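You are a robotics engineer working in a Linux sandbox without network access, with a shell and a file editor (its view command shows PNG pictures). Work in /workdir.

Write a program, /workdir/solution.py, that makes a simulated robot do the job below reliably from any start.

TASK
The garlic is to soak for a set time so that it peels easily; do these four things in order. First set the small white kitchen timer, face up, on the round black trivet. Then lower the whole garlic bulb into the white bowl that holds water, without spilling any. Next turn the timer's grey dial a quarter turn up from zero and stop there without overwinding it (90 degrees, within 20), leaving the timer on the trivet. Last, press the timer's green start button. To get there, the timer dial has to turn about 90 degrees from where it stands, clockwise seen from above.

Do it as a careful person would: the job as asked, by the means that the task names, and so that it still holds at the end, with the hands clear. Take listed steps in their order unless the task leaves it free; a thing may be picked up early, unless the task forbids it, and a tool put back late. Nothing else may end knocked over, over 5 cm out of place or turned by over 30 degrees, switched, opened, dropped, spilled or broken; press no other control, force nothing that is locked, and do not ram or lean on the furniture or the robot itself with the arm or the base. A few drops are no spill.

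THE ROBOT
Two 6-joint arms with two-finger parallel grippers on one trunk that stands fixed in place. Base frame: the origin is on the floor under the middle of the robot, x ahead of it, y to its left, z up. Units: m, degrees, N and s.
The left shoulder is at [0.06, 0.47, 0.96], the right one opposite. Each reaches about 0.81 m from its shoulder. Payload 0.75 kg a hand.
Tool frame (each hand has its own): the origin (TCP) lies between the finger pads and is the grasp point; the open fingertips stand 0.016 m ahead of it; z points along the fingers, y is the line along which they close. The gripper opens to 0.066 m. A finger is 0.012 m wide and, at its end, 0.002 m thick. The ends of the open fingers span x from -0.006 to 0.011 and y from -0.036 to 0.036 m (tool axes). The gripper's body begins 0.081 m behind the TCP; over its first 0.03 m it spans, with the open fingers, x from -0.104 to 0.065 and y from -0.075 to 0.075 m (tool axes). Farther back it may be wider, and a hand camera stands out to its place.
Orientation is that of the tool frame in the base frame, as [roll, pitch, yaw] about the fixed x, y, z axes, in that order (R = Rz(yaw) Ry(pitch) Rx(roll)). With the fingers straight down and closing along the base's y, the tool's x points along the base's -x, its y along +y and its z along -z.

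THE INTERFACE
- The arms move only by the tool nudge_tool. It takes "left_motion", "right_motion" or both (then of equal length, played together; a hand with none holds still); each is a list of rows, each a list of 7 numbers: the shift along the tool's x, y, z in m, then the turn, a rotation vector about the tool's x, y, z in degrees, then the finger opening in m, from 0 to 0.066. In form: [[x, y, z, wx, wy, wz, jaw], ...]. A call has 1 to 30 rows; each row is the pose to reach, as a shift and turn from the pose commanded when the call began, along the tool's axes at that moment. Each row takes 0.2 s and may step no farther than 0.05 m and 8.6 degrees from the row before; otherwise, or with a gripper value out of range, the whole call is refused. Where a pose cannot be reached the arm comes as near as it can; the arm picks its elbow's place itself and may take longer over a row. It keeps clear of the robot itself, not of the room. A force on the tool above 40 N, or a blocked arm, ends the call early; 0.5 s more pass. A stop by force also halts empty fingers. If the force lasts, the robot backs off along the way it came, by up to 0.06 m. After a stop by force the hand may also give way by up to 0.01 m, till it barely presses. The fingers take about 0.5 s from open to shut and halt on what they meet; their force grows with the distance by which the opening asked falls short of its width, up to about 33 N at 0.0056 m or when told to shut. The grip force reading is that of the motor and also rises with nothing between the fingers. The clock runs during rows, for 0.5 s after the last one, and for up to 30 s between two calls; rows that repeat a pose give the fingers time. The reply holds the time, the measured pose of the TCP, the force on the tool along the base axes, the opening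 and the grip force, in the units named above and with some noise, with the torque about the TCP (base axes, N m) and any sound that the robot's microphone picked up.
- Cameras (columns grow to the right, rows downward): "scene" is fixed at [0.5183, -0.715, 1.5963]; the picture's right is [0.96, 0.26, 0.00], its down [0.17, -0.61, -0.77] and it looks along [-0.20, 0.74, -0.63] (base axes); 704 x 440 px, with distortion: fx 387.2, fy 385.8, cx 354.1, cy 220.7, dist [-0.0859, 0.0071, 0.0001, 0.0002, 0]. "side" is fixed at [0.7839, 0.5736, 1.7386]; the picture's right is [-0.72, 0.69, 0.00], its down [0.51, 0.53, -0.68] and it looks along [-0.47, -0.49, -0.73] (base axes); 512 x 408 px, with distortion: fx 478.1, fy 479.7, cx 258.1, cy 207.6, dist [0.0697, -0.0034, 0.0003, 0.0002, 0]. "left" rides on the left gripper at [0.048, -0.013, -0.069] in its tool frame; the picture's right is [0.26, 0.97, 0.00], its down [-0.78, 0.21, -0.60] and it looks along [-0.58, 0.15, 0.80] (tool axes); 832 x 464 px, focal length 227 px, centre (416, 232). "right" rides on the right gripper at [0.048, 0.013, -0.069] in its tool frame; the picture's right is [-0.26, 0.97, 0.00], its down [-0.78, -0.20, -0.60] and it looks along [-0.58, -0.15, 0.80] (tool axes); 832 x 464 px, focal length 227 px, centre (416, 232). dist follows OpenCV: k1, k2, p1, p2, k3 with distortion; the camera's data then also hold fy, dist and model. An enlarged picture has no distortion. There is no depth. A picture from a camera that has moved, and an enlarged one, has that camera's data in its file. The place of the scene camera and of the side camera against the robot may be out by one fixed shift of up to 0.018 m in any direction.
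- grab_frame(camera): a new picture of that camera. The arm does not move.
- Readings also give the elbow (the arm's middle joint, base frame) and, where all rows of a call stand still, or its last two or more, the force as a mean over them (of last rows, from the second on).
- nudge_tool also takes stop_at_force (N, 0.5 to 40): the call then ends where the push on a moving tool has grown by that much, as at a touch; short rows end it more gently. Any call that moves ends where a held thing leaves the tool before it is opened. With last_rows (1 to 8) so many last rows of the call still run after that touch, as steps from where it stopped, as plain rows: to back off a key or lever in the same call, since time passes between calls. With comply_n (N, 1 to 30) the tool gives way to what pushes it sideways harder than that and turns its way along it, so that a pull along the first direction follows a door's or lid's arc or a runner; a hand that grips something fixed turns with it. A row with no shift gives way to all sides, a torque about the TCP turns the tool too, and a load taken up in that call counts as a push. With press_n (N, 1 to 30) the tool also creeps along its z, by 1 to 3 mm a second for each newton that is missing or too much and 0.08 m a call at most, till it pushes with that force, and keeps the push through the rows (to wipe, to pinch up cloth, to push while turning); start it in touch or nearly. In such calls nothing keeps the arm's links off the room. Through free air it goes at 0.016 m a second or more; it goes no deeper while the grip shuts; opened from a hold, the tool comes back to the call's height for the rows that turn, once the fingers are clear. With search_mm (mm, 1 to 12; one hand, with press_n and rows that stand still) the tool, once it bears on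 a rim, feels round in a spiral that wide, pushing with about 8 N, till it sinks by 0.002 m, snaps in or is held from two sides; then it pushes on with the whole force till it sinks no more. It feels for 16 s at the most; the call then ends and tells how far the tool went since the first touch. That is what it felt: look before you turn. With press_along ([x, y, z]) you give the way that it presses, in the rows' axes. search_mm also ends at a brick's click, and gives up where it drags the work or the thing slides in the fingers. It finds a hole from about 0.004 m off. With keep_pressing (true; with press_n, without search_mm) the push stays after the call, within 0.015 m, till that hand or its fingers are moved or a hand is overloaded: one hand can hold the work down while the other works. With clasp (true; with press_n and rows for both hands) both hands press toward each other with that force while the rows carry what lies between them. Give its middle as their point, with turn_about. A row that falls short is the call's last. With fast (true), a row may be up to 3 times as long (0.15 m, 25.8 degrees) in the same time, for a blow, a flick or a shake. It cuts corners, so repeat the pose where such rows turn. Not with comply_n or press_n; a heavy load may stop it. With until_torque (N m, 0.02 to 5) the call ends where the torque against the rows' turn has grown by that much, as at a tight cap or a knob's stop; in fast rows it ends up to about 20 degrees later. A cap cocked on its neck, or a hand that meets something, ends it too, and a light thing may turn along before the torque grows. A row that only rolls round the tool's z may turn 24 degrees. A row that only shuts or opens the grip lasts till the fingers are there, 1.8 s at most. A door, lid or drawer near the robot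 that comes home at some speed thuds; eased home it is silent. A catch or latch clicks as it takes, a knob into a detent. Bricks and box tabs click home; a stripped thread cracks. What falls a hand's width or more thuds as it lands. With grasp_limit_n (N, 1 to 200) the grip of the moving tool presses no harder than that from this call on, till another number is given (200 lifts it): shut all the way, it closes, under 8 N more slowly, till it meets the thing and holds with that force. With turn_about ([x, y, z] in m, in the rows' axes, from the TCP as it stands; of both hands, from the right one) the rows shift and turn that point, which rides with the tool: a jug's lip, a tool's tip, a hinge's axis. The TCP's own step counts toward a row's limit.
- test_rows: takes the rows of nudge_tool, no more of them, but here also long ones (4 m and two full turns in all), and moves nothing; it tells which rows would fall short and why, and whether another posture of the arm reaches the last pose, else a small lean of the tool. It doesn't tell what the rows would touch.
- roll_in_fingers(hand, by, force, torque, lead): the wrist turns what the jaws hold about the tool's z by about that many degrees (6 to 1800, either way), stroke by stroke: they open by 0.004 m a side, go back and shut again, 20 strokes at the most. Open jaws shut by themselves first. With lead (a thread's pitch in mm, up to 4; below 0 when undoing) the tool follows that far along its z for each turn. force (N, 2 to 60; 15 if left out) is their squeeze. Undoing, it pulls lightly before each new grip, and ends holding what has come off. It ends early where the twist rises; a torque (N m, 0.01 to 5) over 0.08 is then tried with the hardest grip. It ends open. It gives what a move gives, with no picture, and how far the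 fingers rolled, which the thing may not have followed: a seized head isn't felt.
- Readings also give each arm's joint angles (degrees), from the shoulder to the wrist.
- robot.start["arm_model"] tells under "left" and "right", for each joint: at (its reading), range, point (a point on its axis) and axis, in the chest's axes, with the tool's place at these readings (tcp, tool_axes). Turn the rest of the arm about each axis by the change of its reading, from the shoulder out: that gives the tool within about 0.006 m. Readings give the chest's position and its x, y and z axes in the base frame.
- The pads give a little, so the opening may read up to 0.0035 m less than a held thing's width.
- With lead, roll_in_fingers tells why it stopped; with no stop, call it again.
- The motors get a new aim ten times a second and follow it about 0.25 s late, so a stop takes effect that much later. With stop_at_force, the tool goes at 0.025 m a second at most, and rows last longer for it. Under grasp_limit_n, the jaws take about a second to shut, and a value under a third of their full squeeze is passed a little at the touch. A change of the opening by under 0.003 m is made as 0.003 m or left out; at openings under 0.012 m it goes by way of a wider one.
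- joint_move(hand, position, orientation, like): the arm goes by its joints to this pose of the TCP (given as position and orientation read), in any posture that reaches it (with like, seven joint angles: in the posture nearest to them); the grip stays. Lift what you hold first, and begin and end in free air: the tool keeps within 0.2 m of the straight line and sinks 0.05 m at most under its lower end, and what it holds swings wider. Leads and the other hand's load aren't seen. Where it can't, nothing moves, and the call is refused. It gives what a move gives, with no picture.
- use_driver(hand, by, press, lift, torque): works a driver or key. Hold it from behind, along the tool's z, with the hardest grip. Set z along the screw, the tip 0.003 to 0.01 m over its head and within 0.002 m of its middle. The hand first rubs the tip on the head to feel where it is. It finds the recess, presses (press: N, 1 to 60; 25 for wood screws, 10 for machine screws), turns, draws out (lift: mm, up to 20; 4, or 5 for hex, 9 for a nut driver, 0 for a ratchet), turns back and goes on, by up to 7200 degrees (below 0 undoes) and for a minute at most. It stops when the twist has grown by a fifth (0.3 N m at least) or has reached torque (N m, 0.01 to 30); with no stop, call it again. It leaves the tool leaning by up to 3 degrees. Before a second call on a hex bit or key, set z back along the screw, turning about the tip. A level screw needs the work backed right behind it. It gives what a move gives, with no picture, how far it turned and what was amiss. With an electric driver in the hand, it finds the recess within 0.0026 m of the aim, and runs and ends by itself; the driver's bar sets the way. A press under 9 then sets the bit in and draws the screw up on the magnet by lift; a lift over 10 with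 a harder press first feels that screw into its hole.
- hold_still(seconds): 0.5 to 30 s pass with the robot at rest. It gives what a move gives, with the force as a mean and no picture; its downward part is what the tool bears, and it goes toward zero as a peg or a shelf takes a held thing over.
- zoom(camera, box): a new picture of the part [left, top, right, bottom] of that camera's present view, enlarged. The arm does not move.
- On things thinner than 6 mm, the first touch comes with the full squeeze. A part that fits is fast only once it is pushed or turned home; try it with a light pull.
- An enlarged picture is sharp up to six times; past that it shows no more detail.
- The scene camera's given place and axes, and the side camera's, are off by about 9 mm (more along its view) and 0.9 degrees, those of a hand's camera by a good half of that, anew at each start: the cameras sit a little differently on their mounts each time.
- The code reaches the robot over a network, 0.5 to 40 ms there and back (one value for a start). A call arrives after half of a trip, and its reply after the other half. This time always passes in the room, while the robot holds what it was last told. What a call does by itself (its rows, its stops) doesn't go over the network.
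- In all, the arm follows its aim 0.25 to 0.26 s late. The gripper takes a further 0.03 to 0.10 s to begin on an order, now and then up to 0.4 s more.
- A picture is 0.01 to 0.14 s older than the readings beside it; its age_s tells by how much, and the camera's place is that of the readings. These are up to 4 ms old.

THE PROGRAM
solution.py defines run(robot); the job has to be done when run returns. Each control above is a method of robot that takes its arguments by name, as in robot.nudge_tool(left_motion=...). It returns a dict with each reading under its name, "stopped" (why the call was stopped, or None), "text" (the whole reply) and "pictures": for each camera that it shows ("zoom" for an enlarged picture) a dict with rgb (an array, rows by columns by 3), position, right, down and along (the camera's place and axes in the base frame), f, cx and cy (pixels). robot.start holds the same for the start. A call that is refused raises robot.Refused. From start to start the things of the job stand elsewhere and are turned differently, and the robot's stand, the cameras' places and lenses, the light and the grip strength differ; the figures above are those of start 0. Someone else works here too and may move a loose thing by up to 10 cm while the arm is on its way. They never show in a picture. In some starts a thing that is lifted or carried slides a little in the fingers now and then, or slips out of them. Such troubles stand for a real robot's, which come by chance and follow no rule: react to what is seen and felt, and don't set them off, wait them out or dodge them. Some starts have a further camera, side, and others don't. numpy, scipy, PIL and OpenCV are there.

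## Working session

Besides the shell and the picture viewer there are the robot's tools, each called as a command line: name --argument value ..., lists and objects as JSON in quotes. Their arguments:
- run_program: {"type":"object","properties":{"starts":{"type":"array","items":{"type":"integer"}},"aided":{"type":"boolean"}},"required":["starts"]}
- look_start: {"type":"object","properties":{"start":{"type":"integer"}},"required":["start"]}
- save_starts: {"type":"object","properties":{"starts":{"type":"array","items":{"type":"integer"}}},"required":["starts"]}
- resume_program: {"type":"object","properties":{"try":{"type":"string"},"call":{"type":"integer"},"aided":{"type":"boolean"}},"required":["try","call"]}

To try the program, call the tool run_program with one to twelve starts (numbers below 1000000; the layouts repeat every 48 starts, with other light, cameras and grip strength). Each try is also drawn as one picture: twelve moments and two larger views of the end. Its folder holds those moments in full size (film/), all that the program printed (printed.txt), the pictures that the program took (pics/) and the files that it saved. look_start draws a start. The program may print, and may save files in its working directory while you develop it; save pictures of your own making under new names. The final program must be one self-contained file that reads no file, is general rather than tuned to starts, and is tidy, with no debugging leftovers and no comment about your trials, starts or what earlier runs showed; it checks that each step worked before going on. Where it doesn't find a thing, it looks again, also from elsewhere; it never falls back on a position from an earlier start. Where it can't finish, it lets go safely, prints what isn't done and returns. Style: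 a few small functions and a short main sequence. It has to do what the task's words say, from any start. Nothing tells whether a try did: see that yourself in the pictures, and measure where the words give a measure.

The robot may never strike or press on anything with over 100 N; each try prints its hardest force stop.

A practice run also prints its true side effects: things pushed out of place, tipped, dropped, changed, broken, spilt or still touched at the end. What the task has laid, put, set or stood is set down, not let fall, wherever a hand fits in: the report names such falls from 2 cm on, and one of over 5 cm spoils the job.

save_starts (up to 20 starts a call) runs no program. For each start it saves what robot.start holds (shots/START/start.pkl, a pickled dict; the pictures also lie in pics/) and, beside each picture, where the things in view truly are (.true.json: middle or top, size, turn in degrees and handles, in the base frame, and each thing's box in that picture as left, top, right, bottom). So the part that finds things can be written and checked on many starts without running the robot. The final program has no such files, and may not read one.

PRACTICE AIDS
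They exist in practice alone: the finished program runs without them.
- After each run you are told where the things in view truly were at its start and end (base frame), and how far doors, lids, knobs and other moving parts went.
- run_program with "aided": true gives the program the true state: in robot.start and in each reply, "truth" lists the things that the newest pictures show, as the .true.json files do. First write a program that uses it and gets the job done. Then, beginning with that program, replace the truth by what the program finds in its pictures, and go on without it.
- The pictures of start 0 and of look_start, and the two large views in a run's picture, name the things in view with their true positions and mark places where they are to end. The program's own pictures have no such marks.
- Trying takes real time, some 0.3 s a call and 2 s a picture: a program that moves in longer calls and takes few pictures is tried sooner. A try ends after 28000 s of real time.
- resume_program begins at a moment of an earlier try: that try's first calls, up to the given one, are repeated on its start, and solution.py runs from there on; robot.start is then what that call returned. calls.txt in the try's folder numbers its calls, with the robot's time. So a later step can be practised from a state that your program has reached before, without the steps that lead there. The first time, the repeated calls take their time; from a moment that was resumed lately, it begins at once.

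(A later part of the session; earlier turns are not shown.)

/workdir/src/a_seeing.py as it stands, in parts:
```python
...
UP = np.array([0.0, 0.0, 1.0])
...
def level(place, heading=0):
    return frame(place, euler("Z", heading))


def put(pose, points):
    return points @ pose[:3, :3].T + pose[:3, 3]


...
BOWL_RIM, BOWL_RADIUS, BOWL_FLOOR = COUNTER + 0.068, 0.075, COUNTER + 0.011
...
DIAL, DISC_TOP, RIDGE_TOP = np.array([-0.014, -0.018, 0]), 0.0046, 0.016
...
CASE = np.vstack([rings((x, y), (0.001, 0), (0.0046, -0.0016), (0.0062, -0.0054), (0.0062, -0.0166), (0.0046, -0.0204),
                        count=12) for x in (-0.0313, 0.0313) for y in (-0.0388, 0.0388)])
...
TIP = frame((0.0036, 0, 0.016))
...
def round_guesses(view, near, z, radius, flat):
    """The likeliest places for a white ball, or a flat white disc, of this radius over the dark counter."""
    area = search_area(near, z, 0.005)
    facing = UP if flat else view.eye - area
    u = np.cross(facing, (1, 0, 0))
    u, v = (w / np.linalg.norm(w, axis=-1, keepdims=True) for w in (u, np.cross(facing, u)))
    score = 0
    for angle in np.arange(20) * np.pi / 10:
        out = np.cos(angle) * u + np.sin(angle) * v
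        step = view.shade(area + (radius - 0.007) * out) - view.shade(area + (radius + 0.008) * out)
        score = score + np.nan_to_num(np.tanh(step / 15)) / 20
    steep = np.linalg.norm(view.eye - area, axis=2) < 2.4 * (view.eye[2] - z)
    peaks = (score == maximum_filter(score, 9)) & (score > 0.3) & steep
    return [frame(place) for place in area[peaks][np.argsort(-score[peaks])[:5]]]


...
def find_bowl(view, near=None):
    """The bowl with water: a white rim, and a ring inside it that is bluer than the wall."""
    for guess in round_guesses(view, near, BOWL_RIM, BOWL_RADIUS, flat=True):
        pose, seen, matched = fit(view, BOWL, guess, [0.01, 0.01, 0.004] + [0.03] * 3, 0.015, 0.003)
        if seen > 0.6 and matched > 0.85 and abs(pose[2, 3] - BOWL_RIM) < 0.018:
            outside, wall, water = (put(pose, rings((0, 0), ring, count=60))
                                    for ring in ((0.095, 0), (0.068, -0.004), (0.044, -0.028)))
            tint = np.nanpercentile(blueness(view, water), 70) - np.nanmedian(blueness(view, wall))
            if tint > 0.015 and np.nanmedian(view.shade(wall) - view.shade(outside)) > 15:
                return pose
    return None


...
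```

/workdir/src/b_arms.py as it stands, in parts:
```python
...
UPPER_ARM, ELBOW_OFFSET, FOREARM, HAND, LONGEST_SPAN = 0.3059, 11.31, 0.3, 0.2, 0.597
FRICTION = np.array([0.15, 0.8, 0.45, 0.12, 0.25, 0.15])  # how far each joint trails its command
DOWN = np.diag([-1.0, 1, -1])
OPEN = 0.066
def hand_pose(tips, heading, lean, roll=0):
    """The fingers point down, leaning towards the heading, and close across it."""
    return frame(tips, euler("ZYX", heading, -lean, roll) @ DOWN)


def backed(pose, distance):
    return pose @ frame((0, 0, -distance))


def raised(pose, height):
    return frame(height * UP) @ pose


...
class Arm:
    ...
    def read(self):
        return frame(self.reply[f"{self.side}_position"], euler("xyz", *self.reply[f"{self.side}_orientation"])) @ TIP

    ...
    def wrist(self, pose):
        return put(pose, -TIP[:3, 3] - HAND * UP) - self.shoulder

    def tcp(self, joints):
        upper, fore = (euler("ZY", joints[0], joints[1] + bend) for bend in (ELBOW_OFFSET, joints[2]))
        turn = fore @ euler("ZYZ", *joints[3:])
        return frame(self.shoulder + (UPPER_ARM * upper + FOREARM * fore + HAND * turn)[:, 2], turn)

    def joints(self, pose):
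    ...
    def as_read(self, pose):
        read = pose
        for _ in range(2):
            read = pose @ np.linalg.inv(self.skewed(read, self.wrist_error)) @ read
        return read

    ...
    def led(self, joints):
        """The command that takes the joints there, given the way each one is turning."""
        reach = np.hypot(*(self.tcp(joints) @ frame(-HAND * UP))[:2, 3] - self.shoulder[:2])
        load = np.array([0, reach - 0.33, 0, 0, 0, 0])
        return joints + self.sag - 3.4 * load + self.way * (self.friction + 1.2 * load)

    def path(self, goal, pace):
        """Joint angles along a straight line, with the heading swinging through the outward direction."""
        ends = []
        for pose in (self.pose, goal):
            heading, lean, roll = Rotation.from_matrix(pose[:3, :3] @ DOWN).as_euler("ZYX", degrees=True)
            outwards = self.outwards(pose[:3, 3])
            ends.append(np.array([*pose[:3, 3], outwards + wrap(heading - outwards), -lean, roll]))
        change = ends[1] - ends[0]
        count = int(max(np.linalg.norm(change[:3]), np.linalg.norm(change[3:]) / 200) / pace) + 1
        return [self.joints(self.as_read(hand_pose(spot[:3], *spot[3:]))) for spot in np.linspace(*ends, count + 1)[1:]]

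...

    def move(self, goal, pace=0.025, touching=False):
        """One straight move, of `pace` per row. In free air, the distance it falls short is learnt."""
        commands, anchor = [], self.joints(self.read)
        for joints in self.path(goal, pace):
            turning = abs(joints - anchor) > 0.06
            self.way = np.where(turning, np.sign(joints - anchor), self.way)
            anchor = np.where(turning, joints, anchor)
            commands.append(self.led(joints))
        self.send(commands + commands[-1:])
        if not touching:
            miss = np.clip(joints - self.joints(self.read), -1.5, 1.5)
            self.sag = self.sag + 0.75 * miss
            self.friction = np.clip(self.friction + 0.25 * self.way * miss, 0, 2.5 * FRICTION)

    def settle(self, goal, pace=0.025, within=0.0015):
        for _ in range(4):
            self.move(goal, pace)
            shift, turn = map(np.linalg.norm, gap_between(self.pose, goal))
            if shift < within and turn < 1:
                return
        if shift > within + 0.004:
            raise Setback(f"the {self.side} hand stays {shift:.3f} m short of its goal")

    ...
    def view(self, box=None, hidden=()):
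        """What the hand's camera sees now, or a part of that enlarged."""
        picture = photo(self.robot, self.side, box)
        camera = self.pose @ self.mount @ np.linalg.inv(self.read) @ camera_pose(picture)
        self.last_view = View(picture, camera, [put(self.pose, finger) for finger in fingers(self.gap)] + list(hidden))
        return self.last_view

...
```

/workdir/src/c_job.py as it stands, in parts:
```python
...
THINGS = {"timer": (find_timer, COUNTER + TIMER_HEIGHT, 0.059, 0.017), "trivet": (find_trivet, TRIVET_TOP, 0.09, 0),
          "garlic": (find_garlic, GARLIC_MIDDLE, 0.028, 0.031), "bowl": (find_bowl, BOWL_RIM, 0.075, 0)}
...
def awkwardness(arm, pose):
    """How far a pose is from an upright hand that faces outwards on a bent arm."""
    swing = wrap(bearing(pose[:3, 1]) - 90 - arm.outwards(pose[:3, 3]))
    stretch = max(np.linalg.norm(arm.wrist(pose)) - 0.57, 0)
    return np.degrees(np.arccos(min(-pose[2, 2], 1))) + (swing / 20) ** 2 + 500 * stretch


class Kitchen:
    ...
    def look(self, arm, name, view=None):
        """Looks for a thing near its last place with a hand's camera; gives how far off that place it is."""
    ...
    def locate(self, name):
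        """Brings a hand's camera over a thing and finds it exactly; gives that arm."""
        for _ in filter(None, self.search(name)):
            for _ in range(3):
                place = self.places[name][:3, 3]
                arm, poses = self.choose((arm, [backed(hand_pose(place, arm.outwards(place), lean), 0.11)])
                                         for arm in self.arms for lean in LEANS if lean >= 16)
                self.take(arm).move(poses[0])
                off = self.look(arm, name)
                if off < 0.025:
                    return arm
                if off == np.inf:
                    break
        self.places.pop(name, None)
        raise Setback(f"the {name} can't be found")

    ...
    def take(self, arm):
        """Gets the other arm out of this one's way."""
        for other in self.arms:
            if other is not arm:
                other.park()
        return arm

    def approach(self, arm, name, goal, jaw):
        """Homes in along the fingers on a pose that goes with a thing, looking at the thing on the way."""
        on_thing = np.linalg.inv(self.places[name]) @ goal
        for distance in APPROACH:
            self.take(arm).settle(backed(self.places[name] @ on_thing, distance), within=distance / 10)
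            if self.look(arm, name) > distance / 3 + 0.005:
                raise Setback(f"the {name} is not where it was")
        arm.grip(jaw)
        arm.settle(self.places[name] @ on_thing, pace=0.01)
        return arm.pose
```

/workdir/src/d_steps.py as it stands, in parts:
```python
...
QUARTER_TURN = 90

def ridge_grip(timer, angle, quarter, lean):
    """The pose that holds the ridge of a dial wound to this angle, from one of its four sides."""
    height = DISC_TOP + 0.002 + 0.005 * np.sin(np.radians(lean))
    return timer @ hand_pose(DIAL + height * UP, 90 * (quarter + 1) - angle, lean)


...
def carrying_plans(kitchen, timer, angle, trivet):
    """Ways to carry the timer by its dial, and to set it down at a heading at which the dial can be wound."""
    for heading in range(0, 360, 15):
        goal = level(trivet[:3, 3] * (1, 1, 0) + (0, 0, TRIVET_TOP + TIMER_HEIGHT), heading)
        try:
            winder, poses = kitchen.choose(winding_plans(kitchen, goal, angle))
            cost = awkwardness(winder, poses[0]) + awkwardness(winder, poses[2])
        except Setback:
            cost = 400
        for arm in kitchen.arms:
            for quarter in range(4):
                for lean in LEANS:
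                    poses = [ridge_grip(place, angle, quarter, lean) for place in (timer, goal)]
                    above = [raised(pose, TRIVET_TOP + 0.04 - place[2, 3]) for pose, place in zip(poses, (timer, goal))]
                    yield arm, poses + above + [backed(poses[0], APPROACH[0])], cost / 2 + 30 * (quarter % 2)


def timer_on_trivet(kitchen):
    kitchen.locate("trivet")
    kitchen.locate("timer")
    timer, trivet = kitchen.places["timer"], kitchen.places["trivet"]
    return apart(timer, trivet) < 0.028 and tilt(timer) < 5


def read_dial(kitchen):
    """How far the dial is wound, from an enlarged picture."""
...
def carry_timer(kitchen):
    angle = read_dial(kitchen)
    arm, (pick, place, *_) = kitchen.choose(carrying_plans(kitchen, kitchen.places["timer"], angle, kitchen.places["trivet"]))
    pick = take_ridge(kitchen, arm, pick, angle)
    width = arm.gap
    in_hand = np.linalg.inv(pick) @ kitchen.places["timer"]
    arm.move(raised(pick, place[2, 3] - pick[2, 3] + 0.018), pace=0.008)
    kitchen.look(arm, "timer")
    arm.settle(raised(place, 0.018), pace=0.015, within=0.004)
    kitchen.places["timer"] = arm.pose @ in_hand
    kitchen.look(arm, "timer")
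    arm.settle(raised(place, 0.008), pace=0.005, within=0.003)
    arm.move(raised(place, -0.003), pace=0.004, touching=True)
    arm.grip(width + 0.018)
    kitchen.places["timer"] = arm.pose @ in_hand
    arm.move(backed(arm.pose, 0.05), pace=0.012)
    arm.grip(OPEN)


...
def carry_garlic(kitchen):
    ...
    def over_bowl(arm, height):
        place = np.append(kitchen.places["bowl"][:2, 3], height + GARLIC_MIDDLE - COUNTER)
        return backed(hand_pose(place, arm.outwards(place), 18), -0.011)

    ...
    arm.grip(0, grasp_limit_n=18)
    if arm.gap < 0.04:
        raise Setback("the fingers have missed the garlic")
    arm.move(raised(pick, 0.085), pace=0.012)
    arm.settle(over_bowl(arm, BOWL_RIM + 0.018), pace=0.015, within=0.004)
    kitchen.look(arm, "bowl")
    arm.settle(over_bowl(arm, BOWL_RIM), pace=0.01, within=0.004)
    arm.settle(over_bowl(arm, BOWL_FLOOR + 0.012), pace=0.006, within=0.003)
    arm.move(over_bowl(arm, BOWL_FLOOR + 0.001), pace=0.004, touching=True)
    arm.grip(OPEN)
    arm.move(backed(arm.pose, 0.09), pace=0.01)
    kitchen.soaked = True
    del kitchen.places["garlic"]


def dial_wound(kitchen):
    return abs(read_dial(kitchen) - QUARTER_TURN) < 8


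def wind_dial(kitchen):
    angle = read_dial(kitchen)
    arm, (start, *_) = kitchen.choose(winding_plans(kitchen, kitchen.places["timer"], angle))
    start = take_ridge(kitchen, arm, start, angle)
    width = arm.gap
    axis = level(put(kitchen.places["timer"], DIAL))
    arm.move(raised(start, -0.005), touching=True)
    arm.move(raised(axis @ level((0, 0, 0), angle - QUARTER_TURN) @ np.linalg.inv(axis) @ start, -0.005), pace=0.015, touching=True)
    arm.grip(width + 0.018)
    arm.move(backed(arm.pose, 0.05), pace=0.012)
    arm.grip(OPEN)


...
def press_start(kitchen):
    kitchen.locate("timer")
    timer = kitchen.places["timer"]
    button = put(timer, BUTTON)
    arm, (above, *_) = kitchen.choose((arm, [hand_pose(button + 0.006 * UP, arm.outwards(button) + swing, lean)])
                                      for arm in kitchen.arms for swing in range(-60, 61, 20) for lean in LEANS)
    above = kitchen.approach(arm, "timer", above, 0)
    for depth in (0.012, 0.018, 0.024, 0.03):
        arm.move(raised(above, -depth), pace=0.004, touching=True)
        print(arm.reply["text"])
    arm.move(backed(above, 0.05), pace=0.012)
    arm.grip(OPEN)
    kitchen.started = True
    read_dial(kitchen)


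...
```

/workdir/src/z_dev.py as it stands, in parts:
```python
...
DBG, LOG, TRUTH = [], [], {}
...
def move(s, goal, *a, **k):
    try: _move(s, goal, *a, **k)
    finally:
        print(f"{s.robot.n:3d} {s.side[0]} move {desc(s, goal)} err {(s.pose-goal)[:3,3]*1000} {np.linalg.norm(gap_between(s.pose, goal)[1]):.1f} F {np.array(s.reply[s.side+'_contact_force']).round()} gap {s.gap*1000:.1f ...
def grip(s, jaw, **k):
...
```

View /workdir/pics/m1.png

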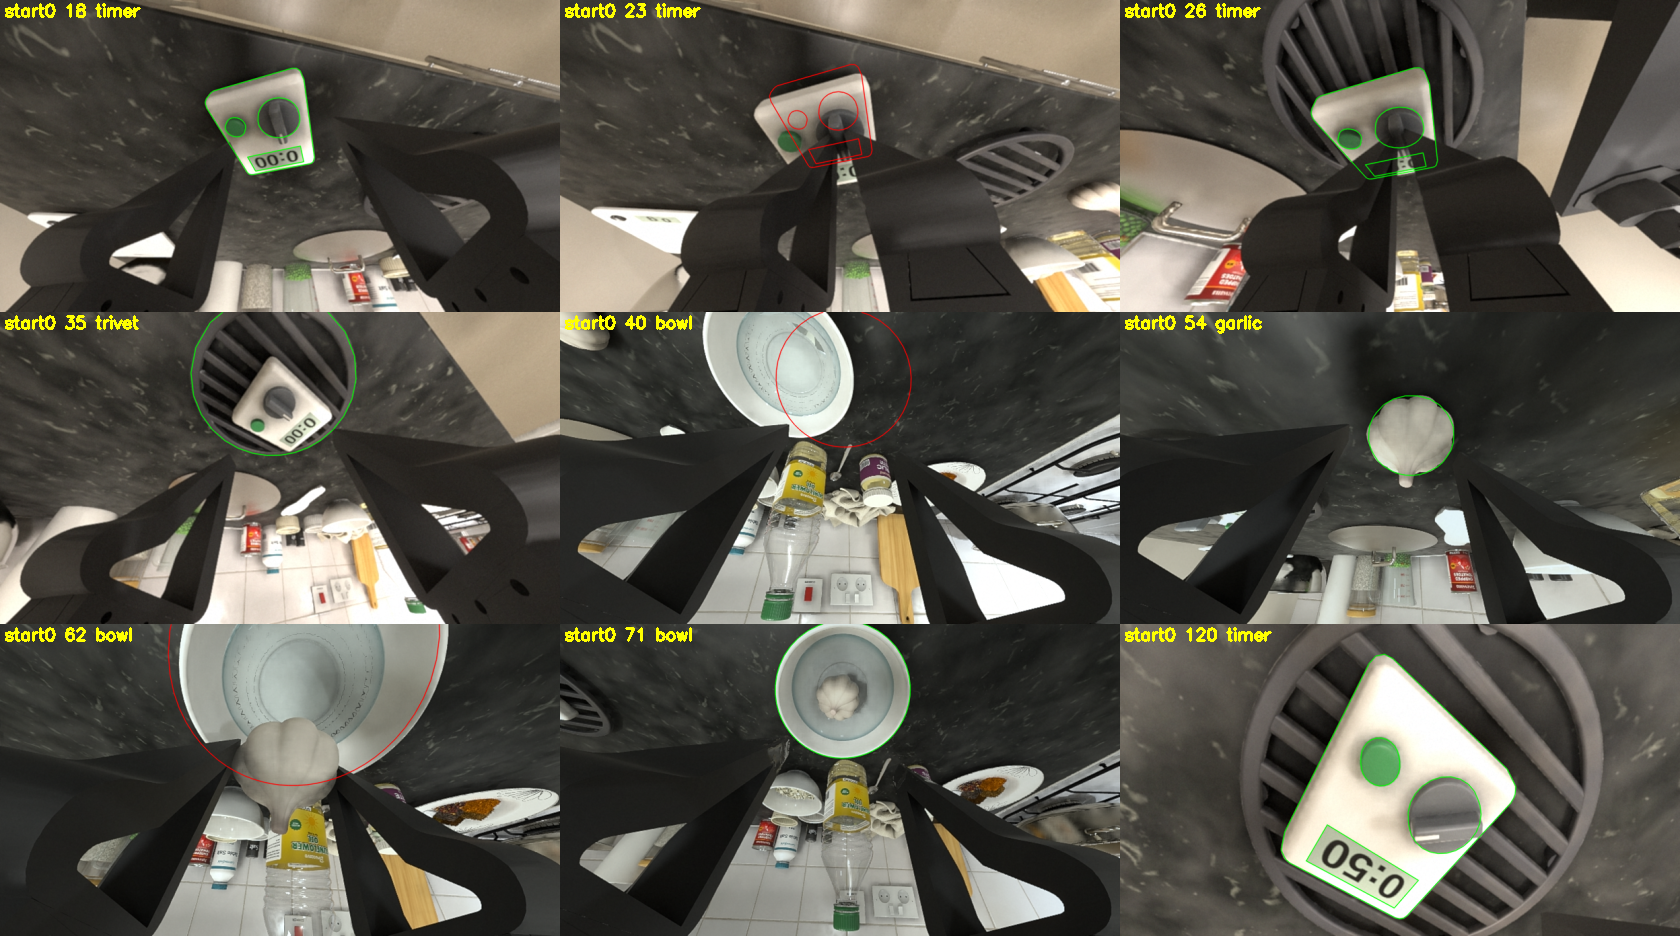

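```bash
cd /workdir; python3 - <<'EOF'
import re
def sub(f,a,b,n=1):
    s=open(f).read(); assert a in s,(f,a); open(f,'w').write(s.replace(a,b))
B='src/b_arms.py'
sub(B,'''DOWN = np.diag''','''STIFFNESS = np.radians([80, 80, 80, 40, 20, 10])  # N m per degree
DOWN = np.diag''')
sub(B,'''    def path(self, goal, pace):''','''    def pushing(self, joints, force):
        """How far beyond the joints the command has to lie for the hand to press straight down."""
        rise = np.array([(self.tcp(joints + step) - self.tcp(joints)) @ TIP for step in 0.01 * np.eye(6)])[:, 2, 3]
        return -force * rise / np.radians(0.01) / STIFFNESS

    def path(self, goal, pace):''')
sub(B,'''    def move(self, goal, pace=0.025, touching=False):''','''    def move(self, goal, pace=0.025, push=0):''')
sub(B,'''            commands.append(self.led(joints))
''','''            commands.append(self.led(joints) + (self.pushing(joints, push) if push else 0))
''')
sub(B,"        if not touching:","        if not push:")
sub(B,"FRICTION = np.array([0.15, 0.8, 0.45, 0.12, 0.25, 0.15])","FRICTION = np.array([0.17, 0.95, 0.45, 0.15, 0.3, 0.2])")
sub(B,"self.sag - 3.4 * load + self.way * (self.friction + 1.2 * load)","self.sag - 4.2 * load + self.way * (self.friction + 1.6 * load)")
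C='src/c_job.py'
sub(C,"stretch = max(np.linalg.norm(arm.wrist(pose)) - 0.57, 0)","stretch = max(np.linalg.norm(arm.wrist(pose)) - 0.545, 0)")
sub(C,"+ 500 * stretch","+ 800 * stretch")
sub(C,"lean), 0.11)])","lean), 0.07 + THINGS[name][2]))")
sub(C,"0.07 + THINGS[name][2]))","0.07 + THINGS[name][2])])")
sub(C,"self.take(arm).settle(backed(self.places[name] @ on_thing, distance), within=distance / 10)","self.take(arm).move(backed(self.places[name] @ on_thing, distance))")
sub(C,"        arm.settle(self.places[name] @ on_thing, pace=0.01)\n","        arm.move(backed(self.places[name] @ on_thing, 0.007), pace=0.008)\n        arm.settle(self.places[name] @ on_thing, pace=0.004)\n")
sub(B,"within=0.0015","within=0.002")
A='src/a_seeing.py'
sub(A,"if seen > 0.6 and matched > 0.85 and abs","if seen > (0.6 if near is None else 0.25) and matched > 0.85 and abs")
sub(A,"    peaks = (score == maximum_filter(score, 9)) & (score > 0.3) & steep","    peaks = (score == maximum_filter(score, 9)) & (score > 0.2) & steep")
D='src/d_steps.py'
sub(D,"def ridge_grip(timer, angle, quarter, lean):","def ridge_grip(timer, angle, quarter, lean, along=0):")
sub(D,"    return timer @ hand_pose(DIAL + height * UP, 90 * (quarter + 1) - angle, lean)","    return timer @ level(DIAL, -angle) @ hand_pose((0, 0 if quarter % 2 else along, height), 90 * (quarter + 1), lean)")
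sub(D,"poses = [ridge_grip(place, angle, quarter, lean) for","poses = [ridge_grip(place, angle, quarter, lean, along=0.008) for")
sub(D,"""    arm.move(raised(pick, place[2, 3] - pick[2, 3] + 0.018), pace=0.008)
    kitchen.look(arm, "timer")
    arm.settle(raised(place, 0.018), pace=0.015, within=0.004)
    kitchen.places["timer"] = arm.pose @ in_hand
    kitchen.look(arm, "timer")
    arm.settle(raised(place, 0.008), pace=0.005, within=0.003)
    arm.move(raised(place, -0.003), pace=0.004, touching=True)
""","""    arm.move(raised(pick, place[2, 3] - pick[2, 3] + 0.022), pace=0.008)
    kitchen.places["timer"] = arm.pose @ in_hand
    kitchen.look(arm, "timer")
    arm.move(raised(place, 0.022), pace=0.015)
    kitchen.places["timer"] = arm.pose @ in_hand
    kitchen.look(arm, "timer")
    kitchen.look(arm, "trivet", arm.view(hidden=[put(kitchen.places["timer"], CASE)]))
    arm.move(raised(place, 0.012), pace=0.005)
    arm.move(place, pace=0.004, push=3)
""")
sub(D,"arm.move(over_bowl(arm, BOWL_FLOOR + 0.001), pace=0.004, touching=True)","arm.move(over_bowl(arm, BOWL_FLOOR + 0.002), pace=0.004, push=0.5)")
sub(D,"""    arm.move(raised(start, -0.005), touching=True)
    arm.move(raised(axis @ level((0, 0, 0), angle - QUARTER_TURN) @ np.linalg.inv(axis) @ start, -0.005), pace=0.015, touching=True)
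""","""    end = axis @ level((0, 0, 0), angle - QUARTER_TURN) @ np.linalg.inv(axis) @ start
    arm.move(raised(start, -0.001), push=10)
    arm.move(end, pace=0.015, push=10)
    arm.move(arm.pose, push=0.1)
""")
sub(D,"""    for depth in (0.012, 0.018, 0.024, 0.03):
        arm.move(raised(above, -depth), pace=0.004, touching=True)
        print(arm.reply["text"])
""","""    for push in (0.5, 2, 4, 7, 11, 16, 22, 28):
        arm.move(raised(above, -0.009), pace=0.004, push=push)
        if "click" in arm.reply["text"]:
            print([k for k in arm.reply if not k.startswith(("left", "right"))])
            break
""")
sub(D,"""    kitchen.started = True
    read_dial(kitchen)
""","""    kitchen.started = True
""")
sub(D,"""    return abs(read_dial(kitchen) - QUARTER_TURN) < 8""","""    kitchen.angle = read_dial(kitchen)
    return abs(kitchen.angle - QUARTER_TURN) < 8""")
sub(D,"""    angle = read_dial(kitchen)
    arm, (start""","""    angle = kitchen.angle
    arm, (start""")
sub(D,"""    kitchen.locate("timer")
    timer, trivet""","""    kitchen.angle = read_dial(kitchen)
    timer, trivet""")
sub(D,"""    angle = read_dial(kitchen)
    arm, (pick""","""    angle = kitchen.angle
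    arm, (pick""")
sub(D,"""    kitchen.locate("timer")
    timer = kitchen.places["timer"]
    button""","""    timer = kitchen.places["timer"]
    button""")
Z='src/z_dev.py'
sub(Z,'''"touch" if k.get("touching") else "")''','''k.get("push", ""))
        LOG.append(dict(n=s.robot.n, side=s.side, cmd=s.command, way=s.way, q=s.joints(s.read), qd=s.joints(s.as_read(goal)), push=k.get("push", 0), r={a: b for a, b in s.reply.items() if a.startswith(s.side)}))''')
EOF
cat >> dev/build.py <<'EOF'
EOF
python3 dev/build.py solution.py dev; python3 -c "import solution"; cat dev/summ.py | head -30
```

```text
import pickle, json, glob, os, numpy as np, sys
ids=sorted(int(os.path.basename(p)) for p in glob.glob('shots/*'))
for s in ids:
    d=pickle.load(open(f'shots/{s}/start.pkl','rb'))
    T={}
    for f in glob.glob(f'shots/{s}/pics/*.true.json'):
        for t in json.load(open(f))['things']: T[t['name']]=t
    print(s, list(d['pictures']), 'scene',d['pictures']['scene']['position'], 'L',d['left_position'],'R',d['right_position'],d['chest position'])
    for n,t in T.items():
        if n in('lid','jar lid'):continue
        print('     ',n,t['centre'],t.get('size'),t.get('yaw'),t.get('foot_top_z'), t.get('now',''))
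```

run_program --starts '[5,10,24]' --aided true

```text
start 5: the program ran to its end; ended at 134 s after 96 calls; force stops 3, the hardest at 40 N; side effects: none; picture: runs/011_start5/film.png
truly, at the start (base frame, m): kitchen timer middle [0.643, -0.289, 0.931], turned -114.0 degrees; trivet middle [0.64, -0.13, 0.929], turned -90.0 degrees; garlic bulb middle [0.533, 0.014, 0.946], turned 58.0 degrees; cereal bowl middle [0.566, 0.231, 0.954], turned -178.0 degrees; timer dial middle [0.632, -0.269, 0.948], turned to 0.0 degrees (shut 0.0, open 300.0); timer start button middle [0.616, -0.3, 0.945], slid to -0.0 (shut 0.0, open 0.002)
truly, at the end (base frame, m): kitchen timer middle [0.647, -0.125, 0.949], turned -5.0 degrees; trivet middle [0.638, -0.131, 0.929], turned -90.0 degrees; garlic bulb middle [0.567, 0.226, 0.964], turned 79.0 degrees; cereal bowl middle [0.566, 0.231, 0.954], turned -179.0 degrees; timer dial middle [0.631, -0.141, 0.966], turned to 0.5 degrees (shut 0.0, open 300.0); timer start button middle [0.666, -0.146, 0.963], slid to -0.0 (shut 0.0, open 0.002)
truly, parts that move: timer dial turns from 0 (shut) to 300 (open) degrees: 0 at the start, 0 to 1.9 on the way, 0.5 at the end; timer start button slides from 0 (shut) to 2 (open) mm: -0 at the start, -0 to -0 on the way, -0 at the end; left pan cupboard door turns from 0 (shut) to 108 (open) degrees: 0 at the start, 0 to 0 on the way, 0 at the end; top drawer slides from 0 (shut) to 475 (open) mm: 0 at the start, 0 to 0 on the way, 0 at the end
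   !! 26 stopped in row 3 (right hand): the force on the tool passed its limit at 40 N (the readings are from after the stop); the commanded pose is now the measured one ['stopped in row 3 (right hand): the force on the tool passed its limit at 40 N (the readings are from after the stop); the commanded pose is now the measured one']
Trying again: the right arm was stopped: stopped in row 3 (right hand): the force on the tool passed its limit at 40 N (the readings are from after the stop); the commanded pose is now the measured one.
   !! 71 stopped in row 3 (right hand): the force on the tool passed its limit at 40 N (the readings are from after the stop); the commanded pose is now the measured one ['stopped in row 3 (right hand): the force on the tool passed its limit at 40 N (the readings are from after the stop); the commanded pose is now the measured one']
Trying again: the right arm was stopped: stopped in row 3 (right hand): the force on the tool passed its limit at 40 N (the readings are from after the stop); the commanded pose is now the measured one.
   !! 85 stopped in row 3 (right hand): the force on the tool passed its limit at 40 N (the readings are from after the stop

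start 10: the program ran to its end; ended at 118 s after 87 calls; force stops 0; side effects: none; picture: runs/011_start10/film.png
truly, at the start (base frame, m): kitchen timer middle [0.598, -0.213, 0.931], turned -82.0 degrees; trivet middle [0.555, 0.0, 0.929], turned -174.0 degrees; garlic bulb middle [0.474, 0.148, 0.946], turned -113.0 degrees; cereal bowl middle [0.566, 0.332, 0.954], turned -100.0 degrees; timer dial middle [0.578, -0.202, 0.948], turned to 0.0 degrees (shut 0.0, open 300.0); timer start button middle [0.581, -0.237, 0.945], slid to -0.0 (shut 0.0, open 0.002)
truly, at the end (base frame, m): kitchen timer middle [0.538, 0.007, 0.949], turned -76.0 degrees; trivet middle [0.555, 0.0, 0.929], turned -174.0 degrees; garlic bulb middle [0.568, 0.33, 0.964], turned -90.0 degrees; cereal bowl middle [0.566, 0.332, 0.954], turned -100.0 degrees; timer dial middle [0.517, 0.016, 0.966], turned to 0.6 degrees (shut 0.0, open 300.0); timer start button middle [0.524, -0.019, 0.963], slid to -0.0 (shut 0.0, open 0.002)
truly, parts that move: timer dial turns from 0 (shut) to 300 (open) degrees: 0 at the start, 0 to 0.6 on the way, 0.6 at the end; timer start button slides from 0 (shut) to 2 (open) mm: -0 at the start, -0 to -0 on the way, -0 at the end; kitchen scale tare button slides from 0 (shut) to 2 (open) mm: -0 at the start, -0 to -0 on the way, -0 at the end; left pan cupboard door turns from 0 (shut) to 108 (open) degrees: 0 at the start, 0 to 0 on the way, 0 at the end
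Trying again: no hand can reach there.
Trying again: no hand can reach there.
Trying again: no hand can reach there.
Trying again: no hand can reach there.
Not done: wind the dial a quarter turn; press the start button

start 24: the program ran to its end; ended at 111 s after 81 calls; force stops 0; side effects: none; picture: runs/011_start24/film.png
truly, at the start (base frame, m): kitchen timer middle [0.386, -0.242, 0.931], turned -169.0 degrees; trivet middle [0.327, -0.047, 0.929], turned -70.0 degrees; garlic bulb middle [0.323, 0.122, 0.946], turned 161.0 degrees; cereal bowl middle [0.383, 0.273, 0.954], turned 36.0 degrees; timer dial middle [0.396, -0.222, 0.948], turned to 0.0 degrees (shut 0.0, open 300.0); timer start button middle [0.362, -0.226, 0.945], slid to -0.0 (shut 0.0, open 0.002); lid middle [0.555, 0.37, 1.187], turned -120.0 degrees; onion bowl middle [0.585, 0.245, 0.957], turned -90.0 degrees; sunflower oil bottle middle [0.555, 0.37, 1.056], turned -120.0 degrees; spoon rest middle [0.605, 0.11, 0.932], turned 2.0 degrees
truly, at the end (base frame, m): kitchen timer middle [0.323, -0.05, 0.949], turned 47.0 degrees; trivet middle [0.327, -0.047, 0.929], turned -70.0 degrees; garlic bulb middle [0.323, 0.122, 0.946], turned 161.0 degrees; cereal bowl middle [0.383, 0.273, 0.954], turned 36.0 degrees; timer dial middle [0.327, -0.072, 0.966], turned to 1.2 degrees (shut 0.0, open 300.0); timer start button middle [0.352, -0.048, 0.963], slid to -0.0 (shut 0.0, open 0.002); lid middle [0.555, 0.37, 1.187], turned -120.0 degrees; jar lid middle [0.555, 0.525, 1.02], turned -130.0 degrees; sunflower oil bottle middle [0.555, 0.37, 1.056], turned -120.0 degrees; garlic paste jar middle [0.555, 0.525, 0.971], turned -130.0 degrees; kitchen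 scale tare button middle [0.519, -0.645, 0.939], slid to -0.0 (shut 0.0, open 0.002); teaspoon middle [0.575, 0.45, 0.927], turned -10.0 degrees; kitchen scale middle [0.605, -0.59, 0.929], turned -90.0 degrees; onion bowl middle [0.585, 0.245, 0.957], turned -90.0 degrees
truly, parts that move: timer dial turns from 0 (shut) to 300 (open) degrees: 0 at the start, 0 to 1.2 on the way, 1.2 at the end; timer start button slides from 0 (shut) to 2 (open) mm: -0 at the start, -0 to -0 on the way, -0 at the end; kitchen scale tare button slides from 0 (shut) to 2 (open) mm: -0 at the start, -0 to -0 on the way, -0 at the end
Trying again: the timer is not where it was.
   !! 35 stopped in row 10 (right hand): the held thing left the tool; the commanded pose is now the measured one ['stopped in row 10 (right hand): the held thing left the tool; the commanded pose is now the measured one']
Trying again: the right arm was stopped: stopped in row 10 (right hand): the held thing left the tool; the commanded pose is now the measured one.
   !! 53 stopped in row 15 (right hand): the held thing left the tool; the commanded pose is now the measured one ['stopped in row 15 (right hand): the held thing left the tool; the commanded pose is now the measured one']
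Trying again: the right arm was stopped: stopped in row 15 (right hand): the held thing left the tool; the commanded pose is now the measured one.
Not done: set the timer on the trivet; lower the garlic into the water; wind the dial a quarter turn; press the start button
```

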